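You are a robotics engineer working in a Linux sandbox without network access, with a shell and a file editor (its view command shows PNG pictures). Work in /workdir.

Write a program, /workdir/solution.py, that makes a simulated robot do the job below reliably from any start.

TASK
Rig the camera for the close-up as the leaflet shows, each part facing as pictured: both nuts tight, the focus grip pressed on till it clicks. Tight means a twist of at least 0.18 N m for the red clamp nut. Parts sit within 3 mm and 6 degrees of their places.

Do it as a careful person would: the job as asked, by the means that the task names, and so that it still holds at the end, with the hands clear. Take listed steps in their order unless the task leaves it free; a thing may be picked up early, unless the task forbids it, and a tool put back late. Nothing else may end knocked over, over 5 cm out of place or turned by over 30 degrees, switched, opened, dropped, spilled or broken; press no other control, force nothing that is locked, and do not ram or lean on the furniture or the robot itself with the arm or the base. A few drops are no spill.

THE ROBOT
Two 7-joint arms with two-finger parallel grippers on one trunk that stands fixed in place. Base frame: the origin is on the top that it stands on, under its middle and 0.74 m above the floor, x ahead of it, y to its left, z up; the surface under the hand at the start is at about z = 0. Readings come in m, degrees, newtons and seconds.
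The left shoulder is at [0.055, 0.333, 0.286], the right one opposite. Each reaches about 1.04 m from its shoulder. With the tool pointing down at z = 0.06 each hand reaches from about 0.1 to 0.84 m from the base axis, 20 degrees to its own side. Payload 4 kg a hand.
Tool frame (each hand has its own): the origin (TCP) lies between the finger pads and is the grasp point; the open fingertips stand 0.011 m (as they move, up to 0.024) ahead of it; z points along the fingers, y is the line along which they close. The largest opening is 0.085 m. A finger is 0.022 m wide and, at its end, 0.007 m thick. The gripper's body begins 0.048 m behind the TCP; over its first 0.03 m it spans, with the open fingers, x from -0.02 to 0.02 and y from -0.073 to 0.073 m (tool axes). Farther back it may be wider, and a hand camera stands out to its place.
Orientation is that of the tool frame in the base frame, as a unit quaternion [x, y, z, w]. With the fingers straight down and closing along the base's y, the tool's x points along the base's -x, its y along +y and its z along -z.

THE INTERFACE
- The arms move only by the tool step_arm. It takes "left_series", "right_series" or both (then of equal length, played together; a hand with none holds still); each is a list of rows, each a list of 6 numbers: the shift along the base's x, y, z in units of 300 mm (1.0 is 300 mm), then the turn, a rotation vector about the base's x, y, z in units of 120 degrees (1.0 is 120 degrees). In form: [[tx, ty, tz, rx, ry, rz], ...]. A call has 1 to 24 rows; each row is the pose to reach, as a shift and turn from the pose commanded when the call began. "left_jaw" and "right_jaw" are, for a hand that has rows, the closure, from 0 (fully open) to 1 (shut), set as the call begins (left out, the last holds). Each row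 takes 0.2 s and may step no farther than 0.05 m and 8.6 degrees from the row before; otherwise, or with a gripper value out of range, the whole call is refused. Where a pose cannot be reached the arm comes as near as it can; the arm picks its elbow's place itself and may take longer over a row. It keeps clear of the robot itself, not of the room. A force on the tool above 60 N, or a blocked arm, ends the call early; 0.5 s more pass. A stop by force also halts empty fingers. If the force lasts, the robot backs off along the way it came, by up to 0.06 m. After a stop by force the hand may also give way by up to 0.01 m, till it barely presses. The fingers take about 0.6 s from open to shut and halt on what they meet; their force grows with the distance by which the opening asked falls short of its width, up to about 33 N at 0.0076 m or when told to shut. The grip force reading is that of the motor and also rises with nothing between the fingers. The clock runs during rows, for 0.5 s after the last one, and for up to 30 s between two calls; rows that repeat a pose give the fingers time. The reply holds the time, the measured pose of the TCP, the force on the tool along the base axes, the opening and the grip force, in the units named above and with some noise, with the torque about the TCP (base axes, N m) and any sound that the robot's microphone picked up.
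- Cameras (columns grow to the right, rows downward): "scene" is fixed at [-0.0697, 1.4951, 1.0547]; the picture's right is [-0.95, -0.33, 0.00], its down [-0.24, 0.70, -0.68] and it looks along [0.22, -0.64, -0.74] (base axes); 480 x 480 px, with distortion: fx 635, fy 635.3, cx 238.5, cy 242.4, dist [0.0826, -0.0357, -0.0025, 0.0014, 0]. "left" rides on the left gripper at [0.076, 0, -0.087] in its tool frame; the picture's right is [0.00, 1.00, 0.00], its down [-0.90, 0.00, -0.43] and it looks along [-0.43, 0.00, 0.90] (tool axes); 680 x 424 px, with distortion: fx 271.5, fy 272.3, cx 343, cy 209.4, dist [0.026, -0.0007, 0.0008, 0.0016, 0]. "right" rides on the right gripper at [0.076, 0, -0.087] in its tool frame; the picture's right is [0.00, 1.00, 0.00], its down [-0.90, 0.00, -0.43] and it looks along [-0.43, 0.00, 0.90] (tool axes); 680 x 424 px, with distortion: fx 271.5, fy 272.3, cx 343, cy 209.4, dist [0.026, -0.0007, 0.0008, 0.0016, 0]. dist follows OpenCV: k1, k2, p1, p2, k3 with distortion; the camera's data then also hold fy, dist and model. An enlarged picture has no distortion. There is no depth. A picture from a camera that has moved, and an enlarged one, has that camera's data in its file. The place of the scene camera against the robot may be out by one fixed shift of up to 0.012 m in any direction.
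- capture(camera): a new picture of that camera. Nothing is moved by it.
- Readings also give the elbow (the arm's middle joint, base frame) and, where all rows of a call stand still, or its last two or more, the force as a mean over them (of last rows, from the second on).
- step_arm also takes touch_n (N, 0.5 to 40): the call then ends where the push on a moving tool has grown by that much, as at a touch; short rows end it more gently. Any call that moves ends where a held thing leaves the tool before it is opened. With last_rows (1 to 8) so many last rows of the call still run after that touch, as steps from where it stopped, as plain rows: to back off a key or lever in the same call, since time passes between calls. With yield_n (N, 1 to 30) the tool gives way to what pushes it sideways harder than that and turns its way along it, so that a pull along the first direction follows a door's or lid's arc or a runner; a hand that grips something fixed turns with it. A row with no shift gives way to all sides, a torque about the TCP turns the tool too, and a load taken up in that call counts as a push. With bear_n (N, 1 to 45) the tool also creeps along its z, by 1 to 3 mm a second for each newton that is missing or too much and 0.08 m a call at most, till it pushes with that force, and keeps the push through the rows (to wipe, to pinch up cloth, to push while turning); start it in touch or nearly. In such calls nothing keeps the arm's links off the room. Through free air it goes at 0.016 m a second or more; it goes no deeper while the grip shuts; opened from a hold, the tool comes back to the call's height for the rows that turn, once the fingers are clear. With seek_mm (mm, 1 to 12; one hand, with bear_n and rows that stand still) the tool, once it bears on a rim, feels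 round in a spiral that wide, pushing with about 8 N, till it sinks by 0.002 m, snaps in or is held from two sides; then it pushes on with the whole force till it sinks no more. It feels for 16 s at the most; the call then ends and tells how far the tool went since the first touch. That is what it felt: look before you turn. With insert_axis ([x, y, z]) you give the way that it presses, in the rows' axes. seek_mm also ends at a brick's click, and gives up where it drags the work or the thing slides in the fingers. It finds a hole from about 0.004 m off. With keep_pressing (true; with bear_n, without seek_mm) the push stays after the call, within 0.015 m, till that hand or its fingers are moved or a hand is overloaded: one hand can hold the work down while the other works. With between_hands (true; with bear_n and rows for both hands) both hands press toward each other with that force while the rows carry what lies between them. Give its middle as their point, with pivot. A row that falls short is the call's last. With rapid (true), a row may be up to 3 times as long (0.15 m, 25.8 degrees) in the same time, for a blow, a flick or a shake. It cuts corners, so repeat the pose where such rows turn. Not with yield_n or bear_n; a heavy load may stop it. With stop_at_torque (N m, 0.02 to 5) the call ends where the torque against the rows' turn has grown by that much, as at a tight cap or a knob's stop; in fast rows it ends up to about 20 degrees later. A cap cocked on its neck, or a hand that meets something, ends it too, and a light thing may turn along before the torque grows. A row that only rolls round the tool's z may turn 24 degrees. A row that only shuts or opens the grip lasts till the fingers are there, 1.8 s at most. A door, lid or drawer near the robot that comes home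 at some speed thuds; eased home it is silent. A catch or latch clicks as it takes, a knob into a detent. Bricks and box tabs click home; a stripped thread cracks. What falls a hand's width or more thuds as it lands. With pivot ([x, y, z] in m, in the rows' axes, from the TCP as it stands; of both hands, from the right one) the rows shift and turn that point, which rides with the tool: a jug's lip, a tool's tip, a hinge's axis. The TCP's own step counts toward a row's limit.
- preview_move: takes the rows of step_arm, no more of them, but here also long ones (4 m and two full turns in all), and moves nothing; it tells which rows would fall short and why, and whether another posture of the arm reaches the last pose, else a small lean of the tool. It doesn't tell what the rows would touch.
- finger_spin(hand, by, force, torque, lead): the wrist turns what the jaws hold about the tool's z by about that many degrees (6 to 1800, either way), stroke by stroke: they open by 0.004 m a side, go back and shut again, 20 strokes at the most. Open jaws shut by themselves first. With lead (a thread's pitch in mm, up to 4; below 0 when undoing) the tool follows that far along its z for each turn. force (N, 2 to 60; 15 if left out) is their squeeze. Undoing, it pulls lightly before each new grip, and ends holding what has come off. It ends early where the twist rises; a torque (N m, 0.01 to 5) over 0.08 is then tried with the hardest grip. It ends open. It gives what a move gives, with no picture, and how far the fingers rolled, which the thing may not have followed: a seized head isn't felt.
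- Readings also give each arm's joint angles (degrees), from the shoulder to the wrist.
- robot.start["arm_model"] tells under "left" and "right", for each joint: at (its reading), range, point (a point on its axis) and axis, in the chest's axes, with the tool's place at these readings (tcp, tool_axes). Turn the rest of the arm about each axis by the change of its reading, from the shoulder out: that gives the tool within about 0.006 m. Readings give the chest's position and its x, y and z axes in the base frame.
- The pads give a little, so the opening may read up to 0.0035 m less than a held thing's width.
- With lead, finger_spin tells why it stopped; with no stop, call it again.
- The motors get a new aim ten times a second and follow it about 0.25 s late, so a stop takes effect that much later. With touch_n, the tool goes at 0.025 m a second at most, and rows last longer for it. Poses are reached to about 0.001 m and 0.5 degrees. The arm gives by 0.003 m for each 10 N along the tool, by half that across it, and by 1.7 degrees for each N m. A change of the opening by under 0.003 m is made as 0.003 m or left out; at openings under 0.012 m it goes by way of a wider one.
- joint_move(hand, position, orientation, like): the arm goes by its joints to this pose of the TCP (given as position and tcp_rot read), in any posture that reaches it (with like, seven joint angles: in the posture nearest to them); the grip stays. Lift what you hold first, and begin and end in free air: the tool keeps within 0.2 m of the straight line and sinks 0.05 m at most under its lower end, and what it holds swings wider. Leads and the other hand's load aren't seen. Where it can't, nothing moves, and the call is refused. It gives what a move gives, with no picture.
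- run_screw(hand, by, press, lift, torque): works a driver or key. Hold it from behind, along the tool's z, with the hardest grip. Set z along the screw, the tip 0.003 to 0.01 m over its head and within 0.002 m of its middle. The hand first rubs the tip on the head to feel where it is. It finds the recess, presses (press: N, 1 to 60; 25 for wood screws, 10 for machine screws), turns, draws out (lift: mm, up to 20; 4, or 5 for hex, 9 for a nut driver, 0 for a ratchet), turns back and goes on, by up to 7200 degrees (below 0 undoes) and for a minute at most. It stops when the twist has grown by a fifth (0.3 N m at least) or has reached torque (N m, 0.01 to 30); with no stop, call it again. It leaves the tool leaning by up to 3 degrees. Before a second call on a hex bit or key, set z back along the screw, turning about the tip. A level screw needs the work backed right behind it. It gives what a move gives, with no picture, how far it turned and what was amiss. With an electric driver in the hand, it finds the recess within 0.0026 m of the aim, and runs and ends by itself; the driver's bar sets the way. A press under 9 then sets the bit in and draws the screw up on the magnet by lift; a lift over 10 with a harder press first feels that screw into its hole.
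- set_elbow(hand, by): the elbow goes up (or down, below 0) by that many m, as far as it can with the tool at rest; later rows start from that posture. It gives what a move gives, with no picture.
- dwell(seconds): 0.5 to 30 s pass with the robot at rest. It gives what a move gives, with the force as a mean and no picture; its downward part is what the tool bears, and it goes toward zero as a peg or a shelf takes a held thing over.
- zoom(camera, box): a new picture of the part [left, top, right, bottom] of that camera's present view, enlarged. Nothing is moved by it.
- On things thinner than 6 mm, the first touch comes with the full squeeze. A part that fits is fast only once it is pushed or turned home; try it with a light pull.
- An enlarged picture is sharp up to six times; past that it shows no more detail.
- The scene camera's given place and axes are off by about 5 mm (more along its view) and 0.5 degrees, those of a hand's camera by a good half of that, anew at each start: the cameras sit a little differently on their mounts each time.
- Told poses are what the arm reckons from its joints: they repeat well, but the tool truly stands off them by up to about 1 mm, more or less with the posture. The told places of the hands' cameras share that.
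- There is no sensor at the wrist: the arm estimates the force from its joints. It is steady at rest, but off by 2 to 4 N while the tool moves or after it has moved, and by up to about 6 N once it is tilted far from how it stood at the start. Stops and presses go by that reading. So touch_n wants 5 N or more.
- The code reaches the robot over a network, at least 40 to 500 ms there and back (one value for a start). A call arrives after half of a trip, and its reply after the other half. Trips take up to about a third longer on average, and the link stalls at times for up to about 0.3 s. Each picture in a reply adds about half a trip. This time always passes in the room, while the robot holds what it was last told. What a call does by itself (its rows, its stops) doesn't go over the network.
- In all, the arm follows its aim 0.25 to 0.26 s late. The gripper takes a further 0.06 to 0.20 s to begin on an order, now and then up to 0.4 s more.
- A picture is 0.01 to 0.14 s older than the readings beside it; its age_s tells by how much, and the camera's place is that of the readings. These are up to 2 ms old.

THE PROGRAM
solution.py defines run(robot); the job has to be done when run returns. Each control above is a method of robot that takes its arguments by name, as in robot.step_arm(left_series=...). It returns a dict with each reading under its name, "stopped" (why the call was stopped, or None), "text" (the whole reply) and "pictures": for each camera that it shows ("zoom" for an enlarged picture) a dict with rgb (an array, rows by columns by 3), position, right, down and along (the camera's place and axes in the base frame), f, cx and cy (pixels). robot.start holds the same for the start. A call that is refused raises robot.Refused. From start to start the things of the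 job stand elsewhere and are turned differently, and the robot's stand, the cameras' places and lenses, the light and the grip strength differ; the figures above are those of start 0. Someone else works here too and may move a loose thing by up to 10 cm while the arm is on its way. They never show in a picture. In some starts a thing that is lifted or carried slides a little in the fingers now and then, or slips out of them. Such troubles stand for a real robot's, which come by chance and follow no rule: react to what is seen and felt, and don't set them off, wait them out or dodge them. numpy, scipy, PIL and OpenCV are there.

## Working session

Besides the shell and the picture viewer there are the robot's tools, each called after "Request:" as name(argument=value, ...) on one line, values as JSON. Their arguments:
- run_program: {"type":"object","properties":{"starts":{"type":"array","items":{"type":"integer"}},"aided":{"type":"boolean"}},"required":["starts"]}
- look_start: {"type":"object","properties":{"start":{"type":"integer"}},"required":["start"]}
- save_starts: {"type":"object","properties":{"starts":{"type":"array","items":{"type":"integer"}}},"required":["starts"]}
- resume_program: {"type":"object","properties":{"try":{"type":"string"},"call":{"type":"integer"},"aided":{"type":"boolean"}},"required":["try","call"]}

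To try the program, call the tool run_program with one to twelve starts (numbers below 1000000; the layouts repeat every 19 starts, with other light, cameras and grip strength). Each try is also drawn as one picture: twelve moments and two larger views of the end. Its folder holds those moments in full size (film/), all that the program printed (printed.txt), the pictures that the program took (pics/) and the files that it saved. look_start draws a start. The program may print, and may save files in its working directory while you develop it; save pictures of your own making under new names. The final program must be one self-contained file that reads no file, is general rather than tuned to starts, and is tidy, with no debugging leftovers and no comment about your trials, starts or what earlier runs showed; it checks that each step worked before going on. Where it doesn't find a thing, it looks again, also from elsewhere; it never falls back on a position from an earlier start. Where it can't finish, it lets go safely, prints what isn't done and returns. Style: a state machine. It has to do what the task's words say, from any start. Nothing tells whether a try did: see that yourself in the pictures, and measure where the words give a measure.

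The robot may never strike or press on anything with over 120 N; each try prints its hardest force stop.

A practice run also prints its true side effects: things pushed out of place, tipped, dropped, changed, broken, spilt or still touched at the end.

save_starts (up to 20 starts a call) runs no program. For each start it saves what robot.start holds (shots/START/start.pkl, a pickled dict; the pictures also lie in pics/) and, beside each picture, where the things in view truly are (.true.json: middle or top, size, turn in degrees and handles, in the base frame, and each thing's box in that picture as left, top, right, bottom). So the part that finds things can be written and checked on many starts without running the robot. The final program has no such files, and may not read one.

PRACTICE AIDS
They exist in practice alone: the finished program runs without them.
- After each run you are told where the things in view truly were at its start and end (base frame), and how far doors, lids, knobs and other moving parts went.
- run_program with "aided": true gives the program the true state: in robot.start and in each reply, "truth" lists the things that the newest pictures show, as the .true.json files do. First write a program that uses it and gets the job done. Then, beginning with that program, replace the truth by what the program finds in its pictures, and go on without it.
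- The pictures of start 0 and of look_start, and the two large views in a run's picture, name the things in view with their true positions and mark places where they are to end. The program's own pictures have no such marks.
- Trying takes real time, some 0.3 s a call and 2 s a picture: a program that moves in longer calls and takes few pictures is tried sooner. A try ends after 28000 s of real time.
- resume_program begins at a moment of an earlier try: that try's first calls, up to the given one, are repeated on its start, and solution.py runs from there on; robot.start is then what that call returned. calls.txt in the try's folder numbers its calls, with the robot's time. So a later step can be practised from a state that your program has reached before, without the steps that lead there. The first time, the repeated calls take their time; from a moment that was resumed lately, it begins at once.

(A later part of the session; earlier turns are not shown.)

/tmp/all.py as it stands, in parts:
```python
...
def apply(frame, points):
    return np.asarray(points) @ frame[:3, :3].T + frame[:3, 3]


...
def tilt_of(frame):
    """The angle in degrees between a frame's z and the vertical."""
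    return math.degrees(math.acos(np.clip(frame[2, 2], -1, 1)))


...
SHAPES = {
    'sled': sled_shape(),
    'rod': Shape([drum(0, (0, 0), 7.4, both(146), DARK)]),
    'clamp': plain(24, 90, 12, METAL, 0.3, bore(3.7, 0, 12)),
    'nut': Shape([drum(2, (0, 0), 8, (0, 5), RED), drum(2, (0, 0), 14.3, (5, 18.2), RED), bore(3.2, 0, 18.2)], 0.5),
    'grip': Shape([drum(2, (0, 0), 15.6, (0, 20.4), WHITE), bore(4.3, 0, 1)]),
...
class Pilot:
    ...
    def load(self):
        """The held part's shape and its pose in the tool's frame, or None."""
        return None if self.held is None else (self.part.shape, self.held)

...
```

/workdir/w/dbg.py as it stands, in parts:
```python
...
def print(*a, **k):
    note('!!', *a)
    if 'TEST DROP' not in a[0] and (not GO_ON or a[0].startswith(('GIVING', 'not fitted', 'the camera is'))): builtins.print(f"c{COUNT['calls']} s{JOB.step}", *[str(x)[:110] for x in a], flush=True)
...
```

```bash
cd /workdir && for s in 121 129; do echo "-- $s"; tac runs/032_start$s/notes.txt | awk '{print} /== t=.*diffuser/{exit}' | tac | grep -v "sled\|appraise" | cut -c1-130; done; echo; grep -n "c31[0-9]\|c3[2-9][0-9] \|c4[01][0-9] " runs/032_start130/notes.txt | cut -d: -f2- | cut -c1-170
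```

```text
-- 121
  c274 v97 == t=660 step 18 diffuser left l45/45 tilt 90/0 w44 open 62/52 cost 3.5 
  c278 v99 chamfers 0.961 0.0756
  c278 v99 inspect [e0.99 c0.96 x2.0 s0.91] [e0.98 c0.93 x1.0 s0.85] (0.0012 0.355) [ 148.7 -119.6 3.2] 89.671
  c281 v99 gripped None 0.0440 34.600 [-0. -0.4 0.2 5.7 0.5 -0.6]
  c282 v100 in hand [e0.99 c0.91 x1.0 s0.84] [-0.4 0.6 -0. ] [-0.1 0.1 0.2]
  c285 v101 load [e0.99 c0.42 x1.0 s0.54] 1.180 [ 0. 0. -0.2] [-0. 0.1 0. ]
  c289 v103 load [e1.00 c0.57 x1.0 s0.63] 1.382 [ 0.3 -0. -0.4] [0. 0.3 0. ]
  c289 v103 host 0.828 [-0. 0.1 0. -0.4 -0.4 1.6]
  c294 v104 load [e0.99 c0.47 x1.0 s0.57] 1.238 [ 0.1 0. -0.2] [-0. 0.1 0. ]
  c294 v104 host 0.837 [-0. 0. 0. -0.4 -0.1 1.4]
  c299 v105 load [e0.98 c0.50 x1.0 s0.58] 1.279 [ 0. -0. 0.1] [ 0. 0. -0.]
  c299 v105 host 0.846 [-0. 0. 0. -0.4 -0.2 1.3]
  c304 v106 load [e0.99 c0.52 x1.0 s0.59] 1.302 [-0. -0. 0.] [ 0. 0. -0.]
  c304 v106 host 0.793 [-0. 0. 0. -0.3 -0.1 0.9]
  c309 v107 load [e0.93 c0.39 x1.0 s0.48] 1.090 [ 0. 0. -0.1] [ 0. 0. -0.]
  c309 v107 host 0.798 [-0. 0. 0. -0.2 -0.1 0.9]
  c312 v108 bar 0.748 0.770 (0.0003 0.133)
  c314 v109 bar 0.686 0.686 (0.0007 0.484)
  c315 v109 inserted 4 None [ 0.1 -0.5 -0.5 9.5 2.4 0.2] [-0.9, 1.4, 0.7]
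  c316 v110 load [e0.99 c0.35 x0.9 s0.49] 1.086 [ 1. 0.1 -0.9] [-0. 1.1 -0. ]
  c316 v110 settle -0.136
  c325 v114 !! the camera is rigged
-- 129
  c281 v99 == t=730 step 18 diffuser left l45/45 tilt 90/0 w44 open 62/52 cost 3.7 
  c285 v101 chamfers 1.115 0.247
  c285 v101 inspect [e0.96 c0.94 x2.0 s0.88] [e0.94 c0.92 x1.0 s0.81] (0.0019 0.586) [364. 58.5 3.9] 90.195
  c288 v101 gripped None 0.0440 30.400 [-0.1 -0.3 -0.2 -2.8 -2.4 -3.5]
  c289 v102 in hand [e1.00 c0.93 x1.0 s0.86] [ 0.5 -0.4 0.7] [ 0.1 -0.5 -0.2]
  c292 v103 load [e0.93 c0.29 x1.0 s0.43] 0.969 [-0.2 -0. 0.2] [ 0. -0.2 -0. ]
  c296 v105 load [e0.90 c0.32 x1.0 s0.43] 0.988 [ 0.1 -0. 0.2] [0. 0. 0.]
  c296 v105 host 0.850 [ 0. 0. -0. -0.1 0.1 -1.1]
  c301 v106 load [e0.90 c0.33 x1.0 s0.43] 0.997 [-0.1 -0. -0. ] [ 0. -0.1 -0. ]
  c301 v106 host 0.849 [ 0. -0.1 0. 0.1 -0.3 -1.6]
  c306 v107 load [e0.90 c0.33 x1.0 s0.43] 1.002 [ 0. 0. -0.1] [ 0. 0. -0.]
  c306 v107 host 0.824 [ 0. -0. -0. 0.1 -0. -0.8]
  c311 v108 load [e0.91 c0.32 x1.0 s0.43] 0.998 [0. 0. 0.] [0. 0. 0.]
  c311 v108 host 0.841 [ 0. -0.1 0. 0.1 -0.3 -1.3]
  c316 v109 load [e0.91 c0.33 x1.0 s0.44] 1.008 [ 0.2 0. -0.1] [0. 0.2 0. ]
  c316 v109 host 0.843 [ 0. -0. 0. 0.2 -0.1 -0.6]
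  c319 v110 bar 0.829 0.826 (0.0003 0.0588)
  c321 v111 bar 0.822 0.815 (0.0006 0.132)
  c322 v111 inserted 4 None [ 0. 0. -0.3 -0.7 2.7 -5. ] [0.6, 1.5, 0.2]
  c323 v112 load [e0.98 c0.35 x0.9 s0.48] 1.074 [-0. 0.1 -0.2] [-0. -0. 0.1]
  c323 v112 settle 0.484
  c335 v116 !! the camera is rigged

  c313 v104 !! carry: TEST DROP of the grip
  c320 v107 looked round [] [('grip', array([190.8, 179. , 10.2]), 179.99988128861534)]
  c329 v110 sled 0.742 [-0.1 0. -0. -0.7 -0.4 9.4]
  c330 v110 == t=972 step 6 grip right l45/45 tilt 180/90 w31 open 49/49 cost 7.3 STAGE
  c334 v112 inspect [e0.83 c0.65 x2.0 s0.59] [e0.79 c0.80 x1.0 s0.61] (0.0010 3.013) [190.9 178. 20.5] 179.997
  c337 v112 gripped None 0.0316 28.400 [ 0.1 0. -0. 1. 1.9 -2.3]
  c338 v113 in hand [e0.99 c0.56 x1.0 s0.62] [0.7 0.1 0.3] [-0. 0.7 -0. ]
  c342 v114 load [e0.94 c0.36 x1.0 s0.47] 0.984 [-2. -0. 2.2] [0. 0.3 0. ]
  c345 v115 load [e0.87 c0.23 x1.0 s0.37] 0.840 [ 0.1 -0. 0.3] [0. 0.2 0. ]
  c347 v115 inserted 0 None [ 0.2 -0.2 0.4 -1.8 5.9 1.9] [0.3, 1.0, 1.5]
  c349 v115 == t=1010 step 6 grip right l30/60 tilt 90/0 w31 open 49/49 cost 7.8 STAGE
  c353 v117 inspect [e0.49 c0.57 x2.0 s0.33] [e0.20 c0.56 x1.0 s0.13] (0.0087 4.661) [376.4 -49.4 16.9] 93.015
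  c353 v117 !! inspect: the grip is not where it was
  c360 v120 looked round [] [('grip', array([368.6, -42.2, 15.6]), 89.99963062657682)]
  c360 v120 == t=1039 step 6 grip right l45/45 tilt 90/0 w31 open 49/49 cost 7.4 STAGE
  c364 v122 inspect [e0.51 c0.71 x2.0 s0.39] [e0.35 c0.80 x1.0 s0.28] (0.0208 179.563) [376.4 -49.3 17.4] 93.397
  c364 v122 !! inspect: the grip is not where it was
  c372 v125 looked round [] [('grip', array([368.4, -42. , 15.6]), 89.99964396304233)]
  c372 v125 == t=1071 step 6 grip right l45/45 tilt 90/0 w31 open 49/49 cost 7.4 STAGE
  c376 v127 inspect [e0.50 c0.78 x2.0 s0.40] [e0.27 c0.85 x1.0 s0.22] (0.0011 3.401) [361.3 -35.5 16.5] 86.665
  c376 v127 !! inspect: the grip is not where it was
  c382 v130 looked round [] [('grip', array([369. , -42.2, 15.6]), 90.00013201824697)]
  c382 v130 == t=1100 step 6 grip right l30/60 tilt 90/0 w31 open 49/49 cost 7.8 STAGE
  c386 v132 inspect [e0.54 c0.59 x2.0 s0.37] [e0.32 c0.61 x1.0 s0.21] (0.0015 8.502) [376.3 -49.6 16.9] 93.337
  c386 v132 !! inspect: the grip is not where it was
  c393 v135 looked round ['grip'] []
  c412 v143 searched ['grip']
  c412 v143 !! search: the grip is not in sight
```

```bash
cd /workdir && cat > w/t_tr.py <<'EOF'
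exec(open('/workdir/w/fake.py').read())
import pprint
for run in sys.argv[1:]:
    for p in sorted(glob.glob(f'/workdir/runs/{run}/my/*.pkl')):
        fr,f,c,bl,d=pickle.load(open(p,'rb')); n=int(p[-7:-4])
        if d['step']==18 and d['state'] in ('align','grasp','inspect') and d['truth']:
            tr={t['name']:t for t in d['truth']}
            if 'white diffuser' not in tr: print(run[9:],n,d['state'],'-',list(tr)[:0]); continue
            k,f0,h=d['things'][d['part']]
            est=apply(bl[0]@d['held'] if d['held'] is not None else f0,SHAPES['diffuser'].middle)
            s=f"{run[9:]} {n} {d['state']} l{180-tilt_of(bl[0]):.0f} diff est-true {(est-tr['white diffuser']['middle'])*1e3}"
            if 'camera floodlight' in tr:
                fl=[f for k,f,h in d['things'] if k=='floodlight'][0]
                s+=f" flood {(apply(fl,SHAPES['floodlight'].middle)-tr['camera floodlight']['middle'])*1e3}"
            print(s)
EOF
python3 - <<'EOF'
import pickle
d=pickle.load(open('/workdir/runs/032_start129/my/105.pkl','rb'))[4]; print(str(d['truth'])[:600])
EOF
python3 w/t_tr.py 032_start129 032_start121 032_start123 2>&1 | tail -40 | cut -c1-140
```

```text
[{'name': 'camera sled', 'centre': [0.322, 0.34, 0.032], 'size': [0.31, 0.136, 0.064], 'yaw': 88.0, 'tilt': 0, 'foot_top_z': [0.0, 0.064]}, {'name': 'carbon rod', 'centre': [0.441, 0.365, 0.013], 'size': [0.292, 0.015, 0.015], 'yaw': -92.0, 'tilt': 6, 'foot_top_z': [0.005, 0.022]}, {'name': 'rod clamp', 'centre': [0.302, 0.544, 0.006], 'size': [0.024, 0.09, 0.012], 'yaw': 86.0, 'tilt': 0, 'foot_top_z': [0.0, 0.012]}, {'name': 'carbon rod', 'centre': [0.486, 0.363, 0.013], 'size': [0.292, 0.015, 0.015], 'yaw': -92.0, 'tilt': 6, 'foot_top_z': [0.005, 0.022]}, {'name': 'rod clamp', 'centre': [0.1
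129 68 inspect - []
129 69 inspect - []
129 70 grasp - []
129 77 inspect - []
129 78 inspect - []
129 79 inspect - []
129 80 inspect - []
129 81 inspect - []
129 82 inspect - []
129 83 grasp - []
129 85 align - []
129 86 inspect - []
129 87 inspect - []
129 88 grasp - []
129 95 inspect - []
129 96 inspect - []
129 97 grasp - []
129 99 align - []
129 100 inspect - []
129 101 inspect - []
129 102 grasp - []
129 105 align - []
129 106 align - []
129 107 align - []
129 108 align - []
129 109 align - []
Traceback (most recent call last):
  File "/workdir/w/t_tr.py", line 11, in <module>
    s=f"{run[9:]} {n} {d['state']} l{180-tilt_of(bl[0]):.0f} diff est-true {(est-tr['white diffuser']['middle'])*1e3}"
                                                                                 ~~~~~~~~~~~~~~~~~~~~^^^^^^^^^^
KeyError: 'middle'
```

```bash
cd /workdir && python3 w/show.py 032_start130 115 116 117 118 119 120 121 122 127
```

```text
(no output)
```

View /workdir/w/a.png

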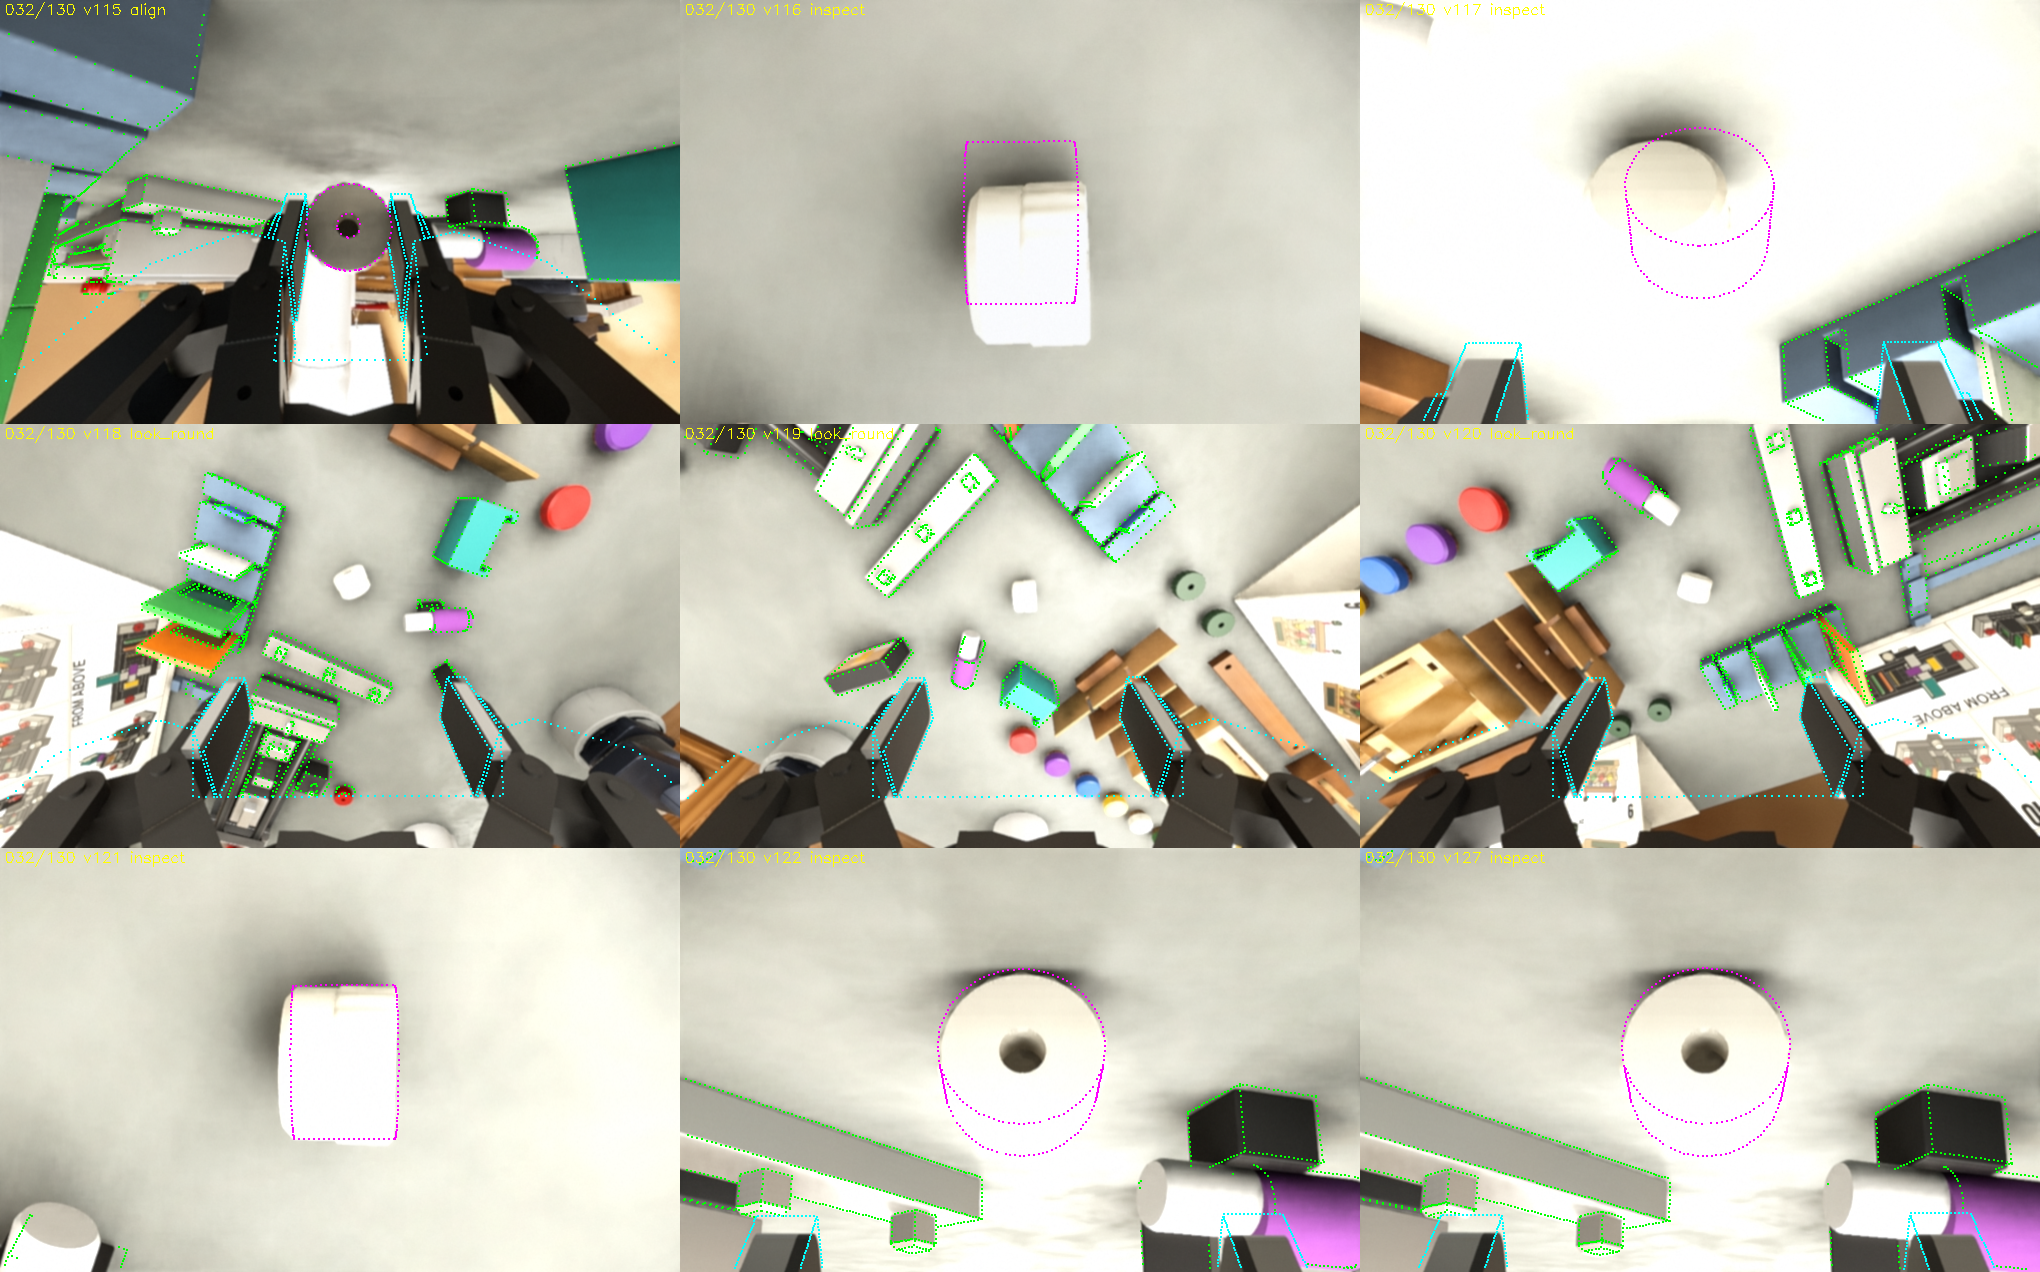

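```bash
cd /workdir && sed -i "s/\['middle'\]/['centre']/g; s/print(run\[9:\],n,d\['state'\],'-',list(tr)\[:0\]); continue/continue/" w/t_tr.py; python3 w/t_tr.py 032_start121 032_start123 032_start119 032_start127 2>&1 | tail -30 | cut -c1-140; grep -h "inspect.*\] \(89\|90\)\.[0-9]*$" runs/032_start1{19,21,23,27,29}/notes.txt | cut -c1-140 | tail -22; python3 w/show.py 032_start120 47 52 63 66 032_start125 33 36 40 120 125
```

```text
121 75 inspect l0 diff est-true [-0.413  0.232  0.002] flood [-0.511  0.39  -0.564]
121 76 inspect l0 diff est-true [-0.413  0.232  0.002] flood [-0.511  0.39  -0.564]
121 77 grasp l0 diff est-true [-0.911  0.263  0.198] flood [-0.511  0.39  -0.564]
121 84 inspect l0 diff est-true [-0.534  0.419 -0.876] flood [-0.503  0.098 -0.803]
121 85 inspect l13 diff est-true [-0.534  0.419 -0.876] flood [-0.503  0.098 -0.803]
121 86 grasp l13 diff est-true [-1.115  1.346 -0.852] flood [-0.503  0.098 -0.803]
121 88 align l14 diff est-true [-0.837  1.186  1.074] flood [-0.503  0.098 -0.803]
121 89 inspect l0 diff est-true [-1.     1.188  0.1  ] flood [-0.503  0.098 -0.803]
121 90 inspect l45 diff est-true [-1.     1.188  0.1  ] flood [-0.503  0.098 -0.803]
121 91 grasp l45 diff est-true [0.22  0.038 1.625] flood [-0.503  0.098 -0.803]
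121 98 inspect l0 diff est-true [-0.65   0.62   0.098] flood [-0.385  0.092 -0.91 ]
121 99 inspect l45 diff est-true [-0.65   0.62   0.098] flood [-0.385  0.092 -0.91 ]
121 100 grasp l45 diff est-true [0.064 0.684 1.4  ] flood [-0.385  0.092 -0.91 ]
123 85 inspect l0 diff est-true [0.483 0.575 0.003] flood [ 0.398 -0.49   0.022]
123 86 inspect l0 diff est-true [0.483 0.575 0.003] flood [ 0.398 -0.49   0.022]
123 87 grasp l0 diff est-true [0.024 0.506 0.071] flood [ 0.398 -0.49   0.022]
123 94 inspect l0 diff est-true [0.034 0.441 1.808] flood [ 0.116 -0.209 -0.016]
123 95 inspect l0 diff est-true [0.034 0.441 1.808] flood [ 0.116 -0.209 -0.016]
123 96 inspect l0 diff est-true [-0.171  0.085  0.154] flood [ 0.116 -0.209 -0.016]
123 97 inspect l0 diff est-true [-0.171  0.085  0.154] flood [ 0.116 -0.209 -0.016]
123 98 grasp l0 diff est-true [0.497 0.282 0.234] flood [ 0.116 -0.209 -0.016]
123 105 inspect l0 diff est-true [ 0.302 -0.084 -0.311] flood [ 0.181 -0.103 -0.08 ]
123 107 grasp l28 diff est-true [ 0.126 -0.322  0.047] flood [ 0.181 -0.103 -0.08 ]
123 109 align l30 diff est-true [-0.073 -0.19   0.9  ] flood [ 0.181 -0.103 -0.08 ]
123 110 inspect l0 diff est-true [-1.    -0.284  0.1  ] flood [ 0.181 -0.103 -0.08 ]
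123 111 inspect l45 diff est-true [-1.    -0.284  0.1  ] flood [ 0.181 -0.103 -0.08 ]
123 112 grasp l45 diff est-true [0.658 0.251 0.121] flood [ 0.181 -0.103 -0.08 ]
  c116 v44 inspect [e0.75 c0.90 x2.0 s0.66] [e0.73 c0.86 x1.0 s0.60] (0.0004 0.550) [ 210.3 -300.1 12.4] 89.992
  c252 v88 inspect [e0.99 c0.97 x2.0 s0.92] [e0.99 c0.97 x1.0 s0.87] (0.0004 0.127) [ 132.5 -167.2 2.4] 89.991
  c275 v97 inspect [e0.99 c0.95 x2.0 s0.91] [e1.00 c0.94 x1.0 s0.87] (0.0001 0.0620) [ 162.4 -164.2 2.2] 90.000
  c320 v112 inspect [e0.79 c0.96 x2.0 s0.73] [e0.84 c0.95 x1.0 s0.74] (0.0006 0.545) [ 211.6 -185.9 1.7] 90.023
  c349 v121 inspect [e0.99 c0.96 x2.0 s0.91] [e0.99 c0.96 x1.0 s0.88] (0.0014 0.470) [ 215.8 -188.2 2.3] 89.988
  c367 v126 inspect [e0.99 c0.98 x2.0 s0.93] [e0.99 c0.97 x1.0 s0.88] (0.0005 0.179) [ 132.1 -167.5 2.4] 89.990
  c253 v90 inspect [e0.99 c0.95 x2.0 s0.91] [e0.99 c0.95 x1.0 s0.87] (0.0015 0.470) [ 110.2 -105.1 3.6] 89.908
  c278 v99 inspect [e0.99 c0.96 x2.0 s0.91] [e0.98 c0.93 x1.0 s0.85] (0.0012 0.355) [ 148.7 -119.6 3.2] 89.671
  c158 v61 inspect [e0.91 c0.98 x2.0 s0.85] [e0.83 c0.97 x1.0 s0.74] (0.0004 0.0345) [169.1 90.8 11.4] 89.983
  c177 v66 inspect [e0.94 c0.99 x2.0 s0.89] [e0.95 c0.99 x1.0 s0.86] (0.0516 179.842) [ 180.1 -189.3 11.2] 90.003
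  c181 v68 inspect [e0.94 c1.00 x2.0 s0.90] [e0.94 c1.00 x1.0 s0.85] (0.0004 0.0193) [ 180.4 -188.9 11.3] 89.990
  c200 v73 inspect [e0.98 c0.99 x2.0 s0.93] [e0.98 c0.99 x1.0 s0.89] (0.0005 0.0694) [ 39.4 -162.6 11.2] 89.998
  c317 v111 inspect [e0.99 c0.96 x2.0 s0.91] [e0.98 c0.94 x1.0 s0.86] (0.0010 0.293) [ 245.7 -154.6 2.1] 90.002
  c242 v91 inspect [e0.76 c0.94 x2.0 s0.69] [e0.57 c0.92 x1.0 s0.49] (0.0009 0.450) [ 148.1 -255.7 2.3] 90.009
  c268 v100 inspect [e0.97 c0.94 x2.0 s0.89] [e0.96 c0.93 x1.0 s0.83] (0.0017 0.346) [ 230.7 -199.6 3.6] 90.190
  c240 v87 inspect [e0.98 c0.95 x2.0 s0.90] [e0.97 c0.92 x1.0 s0.84] (0.0006 0.222) [401.3 44. 2.7] 89.974
  c267 v96 inspect [e0.95 c0.95 x2.0 s0.87] [e0.91 c0.92 x1.0 s0.78] (0.0003 0.0204) [373. 50.4 2.4] 89.989
  c285 v101 inspect [e0.96 c0.94 x2.0 s0.88] [e0.94 c0.92 x1.0 s0.81] (0.0019 0.586) [364. 58.5 3.9] 90.195
```

View /workdir/w/a.png

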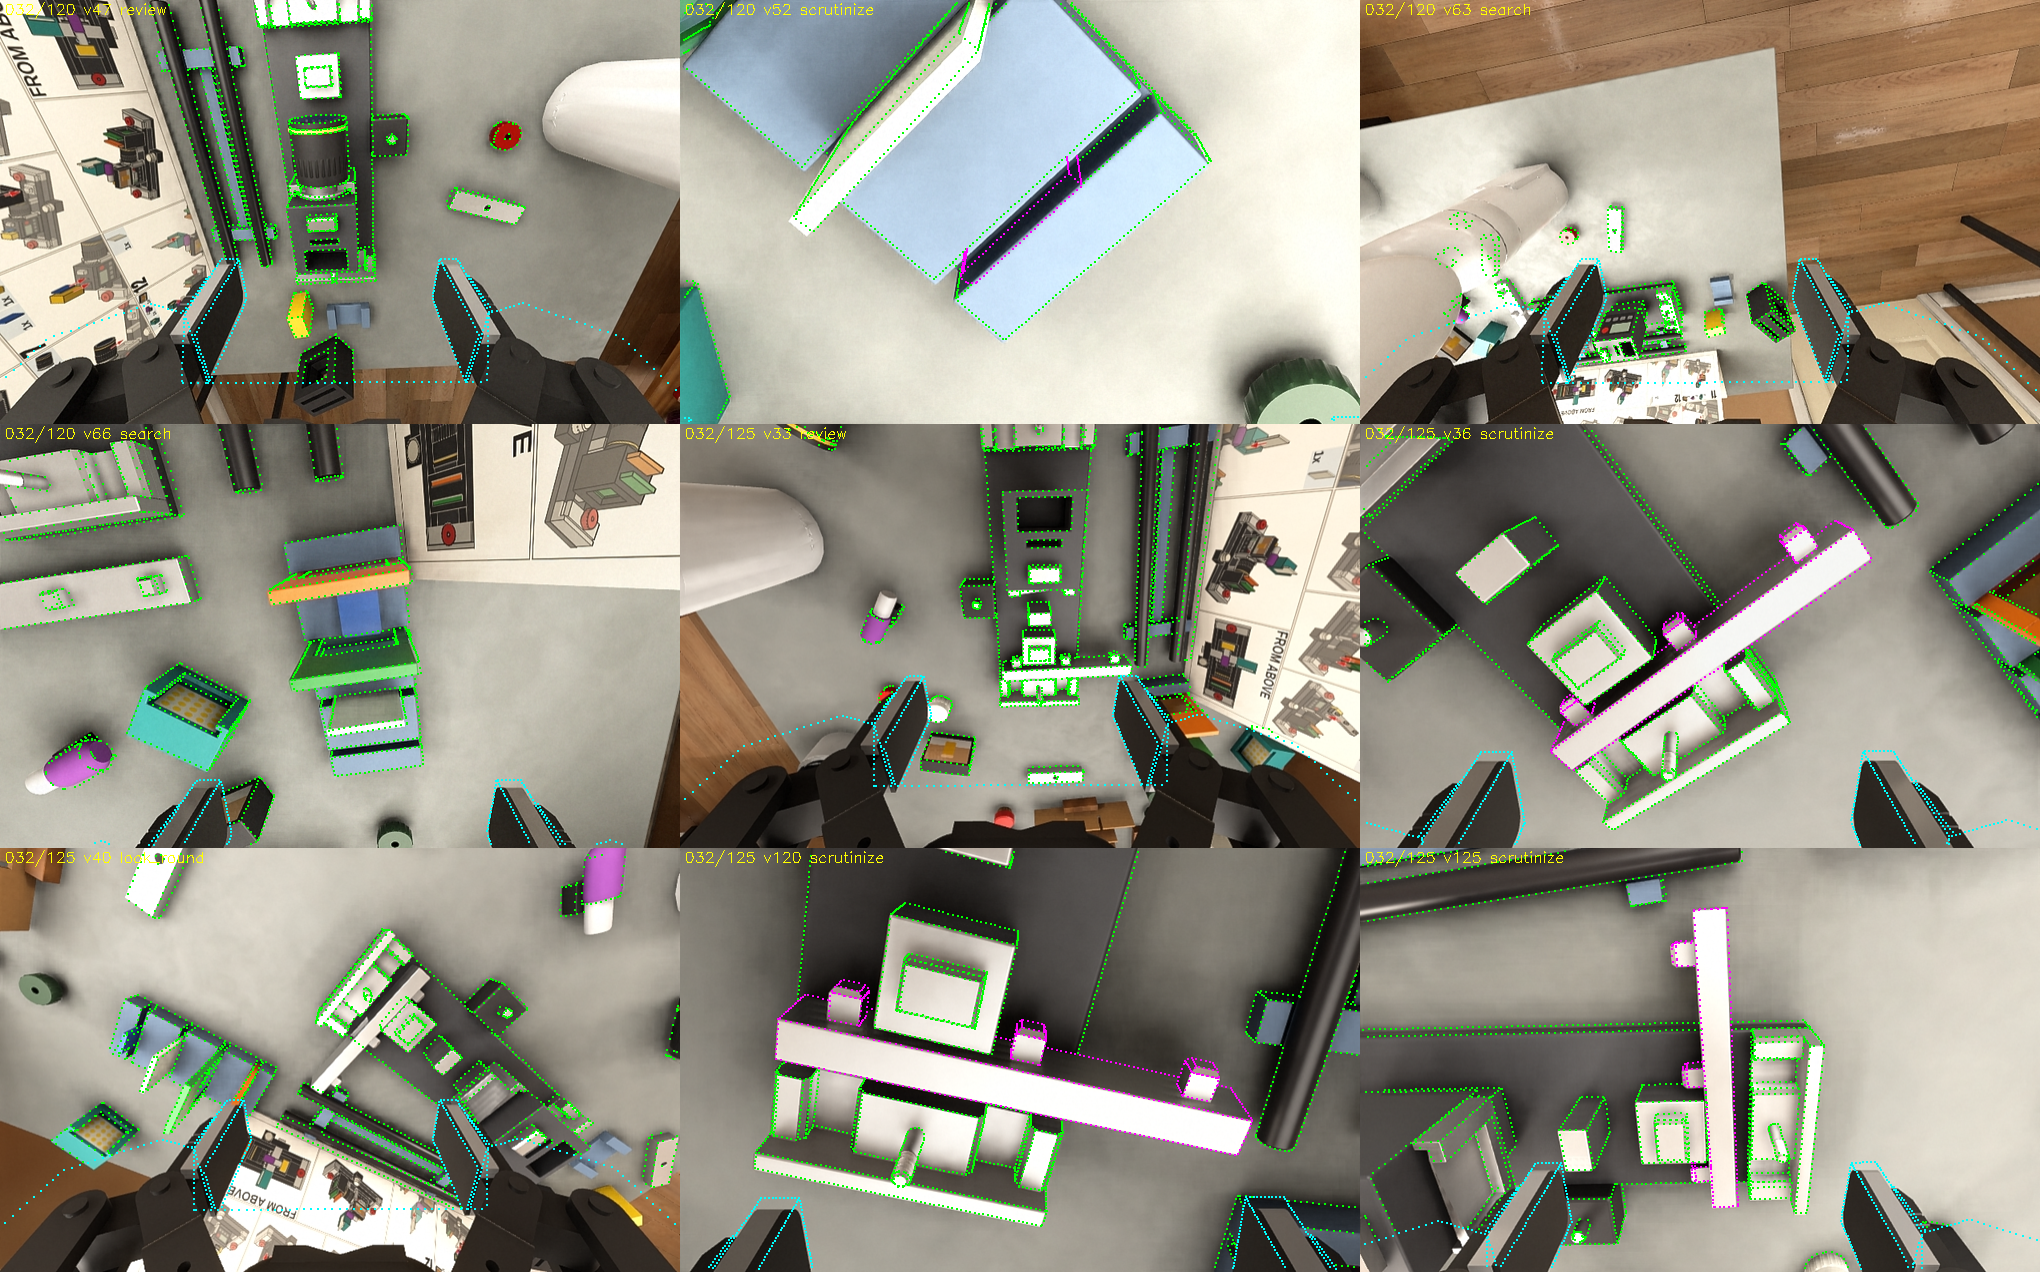

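```bash
cd /workdir; wc -l w/src/*; grep -n "rejected" w/src/*; grep -n "def measure" -A75 w/src/80_job.py
```

```text
   233 w/src/10_geometry.py
   303 w/src/20_parts.py
   383 w/src/30_vision.py
   278 w/src/40_bench.py
   246 w/src/50_arm.py
   400 w/src/60_planner.py
   268 w/src/70_pilot.py
   549 w/src/80_job.py
  2660 total
w/src/40_bench.py:85:        self.rejected = []
w/src/40_bench.py:122:        doubts = sum(name == kind and apart(frame, at)[0] < 0.015 for name, at in self.rejected)
w/src/80_job.py:184:            self.bench.rejected.append((part.kind, before))
171:    def measure(self, views, newest):
172-        """Takes the part's pose from close pictures; the newest of them have to show it."""
173-        part, before = self.part, self.part.frame
174-        sweep = Sweep(views, part.centre - 0.04, part.centre + 0.04, 0.16)
175-        verdict, frame = self.bench.locate(part.kind, sweep, part)
176-        if part.host or part.kind in self.bench.fallen or verdict.edges < 0.6:
177-            verdict, frame = self.bench.locate_askew(part.kind, sweep, (verdict, frame), part)
178-            frame = foot_first(part, frame, views) if part.kind in BLOCKS else frame
179-        latest = judge(part.shape, frame, newest, self.obstacles(part))
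180-        note('inspect', verdict, latest, apart(frame, part.frame), frame[:3, 3] * 1e3, tilt_of(frame))
181-        by_shape = KINDS[part.kind].period and min(verdict.edges, latest.edges) > 0.72 and latest.extent > 0.3
182-        gone = latest.score < 0.3 and latest.edges < 0.6
183-        if not by_shape and (verdict.score < 0.36 or verdict.colours < 0.3 or gone):
184-            self.bench.rejected.append((part.kind, before))
185-            self.lose(part.centre, part.host is not None)
186-            raise Setback(f'the {part.kind} is not where it was')
187-        if not KINDS[part.kind].period and frame[2, 2] * before[2, 2] > 0.99:
188-            frame = swivelled(frame, frame[:3, 3], UP, yaw_of(before) - yaw_of(frame))
189-        if tilt_of(frame) > 15:
190-            self.bench.fallen.add(part.kind)
191-        part.put(frame, part.host)
192-
193-    def inspect(self):
194-        """Measures the part closely, just before taking it."""
195-        move, part, before = self.move, self.part, self.part.frame
196-        hover = raised(before @ move.grasp.tool, BACK_OFF, move.entry.way)
197-        if not self.way_to(hover, move.entry.opening):
198-            raise self.rule_out(before, f'there is no free way to the {part.kind}')
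199-        one_side_tells = not (KINDS[part.kind].period or part.host or part.kind in self.bench.fallen)
200-        views = [] if one_side_tells else self.look_across(part, hover, 0.02)
201-        self.travel(hover, move.entry.opening)
202-        views.append(self.look_at(part, 0.02))
203-        self.measure(views, views[-1:])
204-        distance, angle = apart(before, part.frame)
205-        move.entry = self.planner.entry(self.arm, part, part.frame, move.grasp)
206-        return self.grasp if move.entry and distance < 0.015 and angle < 20 else self.choose
207-
208-    def grasp(self):
209-        """Closes the fingers on the part, down to its bed if it is a card that lies flat, and lifts it clear."""
210-        move, arm, part = self.move, self.arm, self.part
211-        flatness = part.frame[2, 0] if part.kind in CARDS else 0.0
212-        tool = raised(part.frame @ move.grasp.tool, -DIP * flatness * (abs(flatness) > 0.7), part.frame[:3, 0])
213-        self.line(raised(tool, BACK_OFF - 0.01, move.entry.way), width=move.entry.opening)
214-        stopped = arm.play(between(arm.aim, tool, 0.005), touch_n=TOUCH)
215-        if stopped and apart(arm.tool, tool)[0] > 2 * MM:
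216-            raise self.rule_out(part.frame, f'the fingers met something on their way to the {part.kind}')
217-        arm.set_width(0)
218-        note('gripped', stopped, arm.width, arm.reading('grip_force'), difference(tool, arm.tool) * 1e3)
219-        if not self.is_gripped():
220-            raise self.rule_out(part.frame, f'the fingers did not close on the {part.kind}')
221-        view = self.look(self.near_pads(part.frame))
222-        held = self.fit_load(view, inverse(tool) @ part.frame, 3 * MM, GRIPPED)
223-        note('in hand', self.judge_load(view, held), (held - inverse(tool) @ part.frame)[:3, 3] * 1e3, np.degrees(difference(inverse(tool) @ part.frame, held)[3:]))
224-        if self.judge_load(view, held).edges < 0.5 and self.setbacks[self.step] < 3:
225-            raise Setback(f'the {part.kind} does not sit in the hand as it should')
226-        self.held = held
227-        if not part.host:
228-            self.origins[part] = part.frame
229-        top = raised(arm.aim, move.entry.straight)
230-        self.follow(between(arm.aim, top, 0.008) + between(top, raised(top, BACK_OFF / 2, move.entry.way), 0.02))
231-        return self.carry
232-
233-    def is_gripped(self):
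234-        width = self.move.grasp.width
235-        return max(width - 4.5 * MM, 1.5 * MM) < self.arm.width < width + 2.5 * MM
236-
237-    # Putting it in its place
238-
239-    def seat_tool(self, height):
240-        """The tool's pose that holds the part this high over its goal."""
241-        return raised(self.move.goal, height) @ inverse(self.held)
242-
243-    def mouth(self):
244-        """How high over its goal the part meets its guides."""
245-        return KINDS[self.part.kind].guide * MM if self.move.host else self.move.exit.straight - 6 * MM
246-
--
420:    def measure_fitted(self, views):
421-        self.measure_sled(views, 3 * MM, self.part)
422-        return self.appraise(self.part, self.goal(), views)
423-
424-    def verify(self):
425-        """Looks whether the part sits on its seat."""
426-        part = self.part
427-        views = [self.look_at(part, 0.04)]
428-        if part.kind in HOSTS or part.kind == 'rod':
429-            views += self.look_across(part, self.arm.tool, 0.04)
430-        verdict, frame = self.measure_fitted(views)
431-        clear = verdict.edges > 0.62 and verdict.score > 0.36
432-        return self.accept(frame) if clear and self.is_home(frame) else self.examine
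433-
434-    def examine(self):
435-        """Looks all round a part that may not be on its seat; if it is not, it will be taken again."""
436-        part = self.part
437-        self.use_eye(part.centre)
438-        distance = self.bench.top_of(part) - part.centre[2] + 0.08
439-        views = self.circle(part.centre, distance, (-110, 0, 110), apply(part.frame, part.shape.corners * 1.3))
440-        verdict, frame = self.measure_fitted(views)
441-        if verdict.edges < 0.7:
442-            sweep = Sweep(views, part.centre - 0.05, part.centre + 0.05, 0.16)
443-            verdict, frame = self.bench.locate_askew(part.kind, sweep, (verdict, frame), part)
444-        fastenings = self.fastenings[self.step]
445-        if verdict.edges < 0.48 or verdict.score < 0.26:
446-            self.fastenings[self.step] = 0
447-            self.lose(part.centre, True)
448-            raise Setback(f'the {part.kind} is not on its seat')
449-        if self.is_home(frame) or fastenings > 1:
450-            return self.accept(frame)
451-        if fastenings:
452-            return self.fasten()
453-        part.put(frame, part.host)
454-        raise Setback(f'the {part.kind} sits askew')
455-
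456-    def fasten(self):
457-        return self.tighten if self.part.kind == 'nut' else self.press
458-
459-    def accept(self, frame):
460-        """Counts the step as done once its part is fast; gives the next state."""
461-        part = self.part
462-        if part.kind in FASTENED and not self.fastenings[self.step]:
463-            return self.fasten()
464-        part.put(self.toward_goal(frame) if part.kind in HOSTS else self.goal(), part.host)
465-        self.fitted[self.step] = part
466-        self.review_due |= self.is_rigged()
467-        return self.choose
468-
469-    def is_rigged(self):
470-        return len(self.fitted) == len(LEAFLET)
471-
472-    def review(self):
473-        """Looks over the rig after a fall and at the end, and opens the step of a part that has left its seat."""
474-        self.reviews[len(self.fitted)] += 1
475-        self.review_due = False
476-        sled = self.bench.sled
477-        self.use(self.arms[0])
478-        views = self.circle(sled.centre, self.bench.top_of(sled) + 0.08, (-100, 0, 100))
479-        if not self.measure_sled(views, 4 * MM):
480-            self.find_sled()
481-        for step, part in reversed(self.fitted.items()):
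482-            if part.kind not in FASTENED + ('rod', 'clamp') and len(self.bench.family(part)) == 1:
483-                self.step, self.part = step, part
484-                verdict, frame = self.appraise(part, self.goal(), views)
485-                if verdict.extent > 0.6 and (verdict.edges < 0.45 or not self.is_home(frame)):
486-                    del self.fitted[step]
487-                    self.review_due = True
488-                    return self.examine
489-        return self.choose
490-
491-    # Setbacks and the end
492-
493-    def recover(self):
494-        """Gets the hand clear after a setback, and takes up the work again."""
495-        arm = self.arm
```

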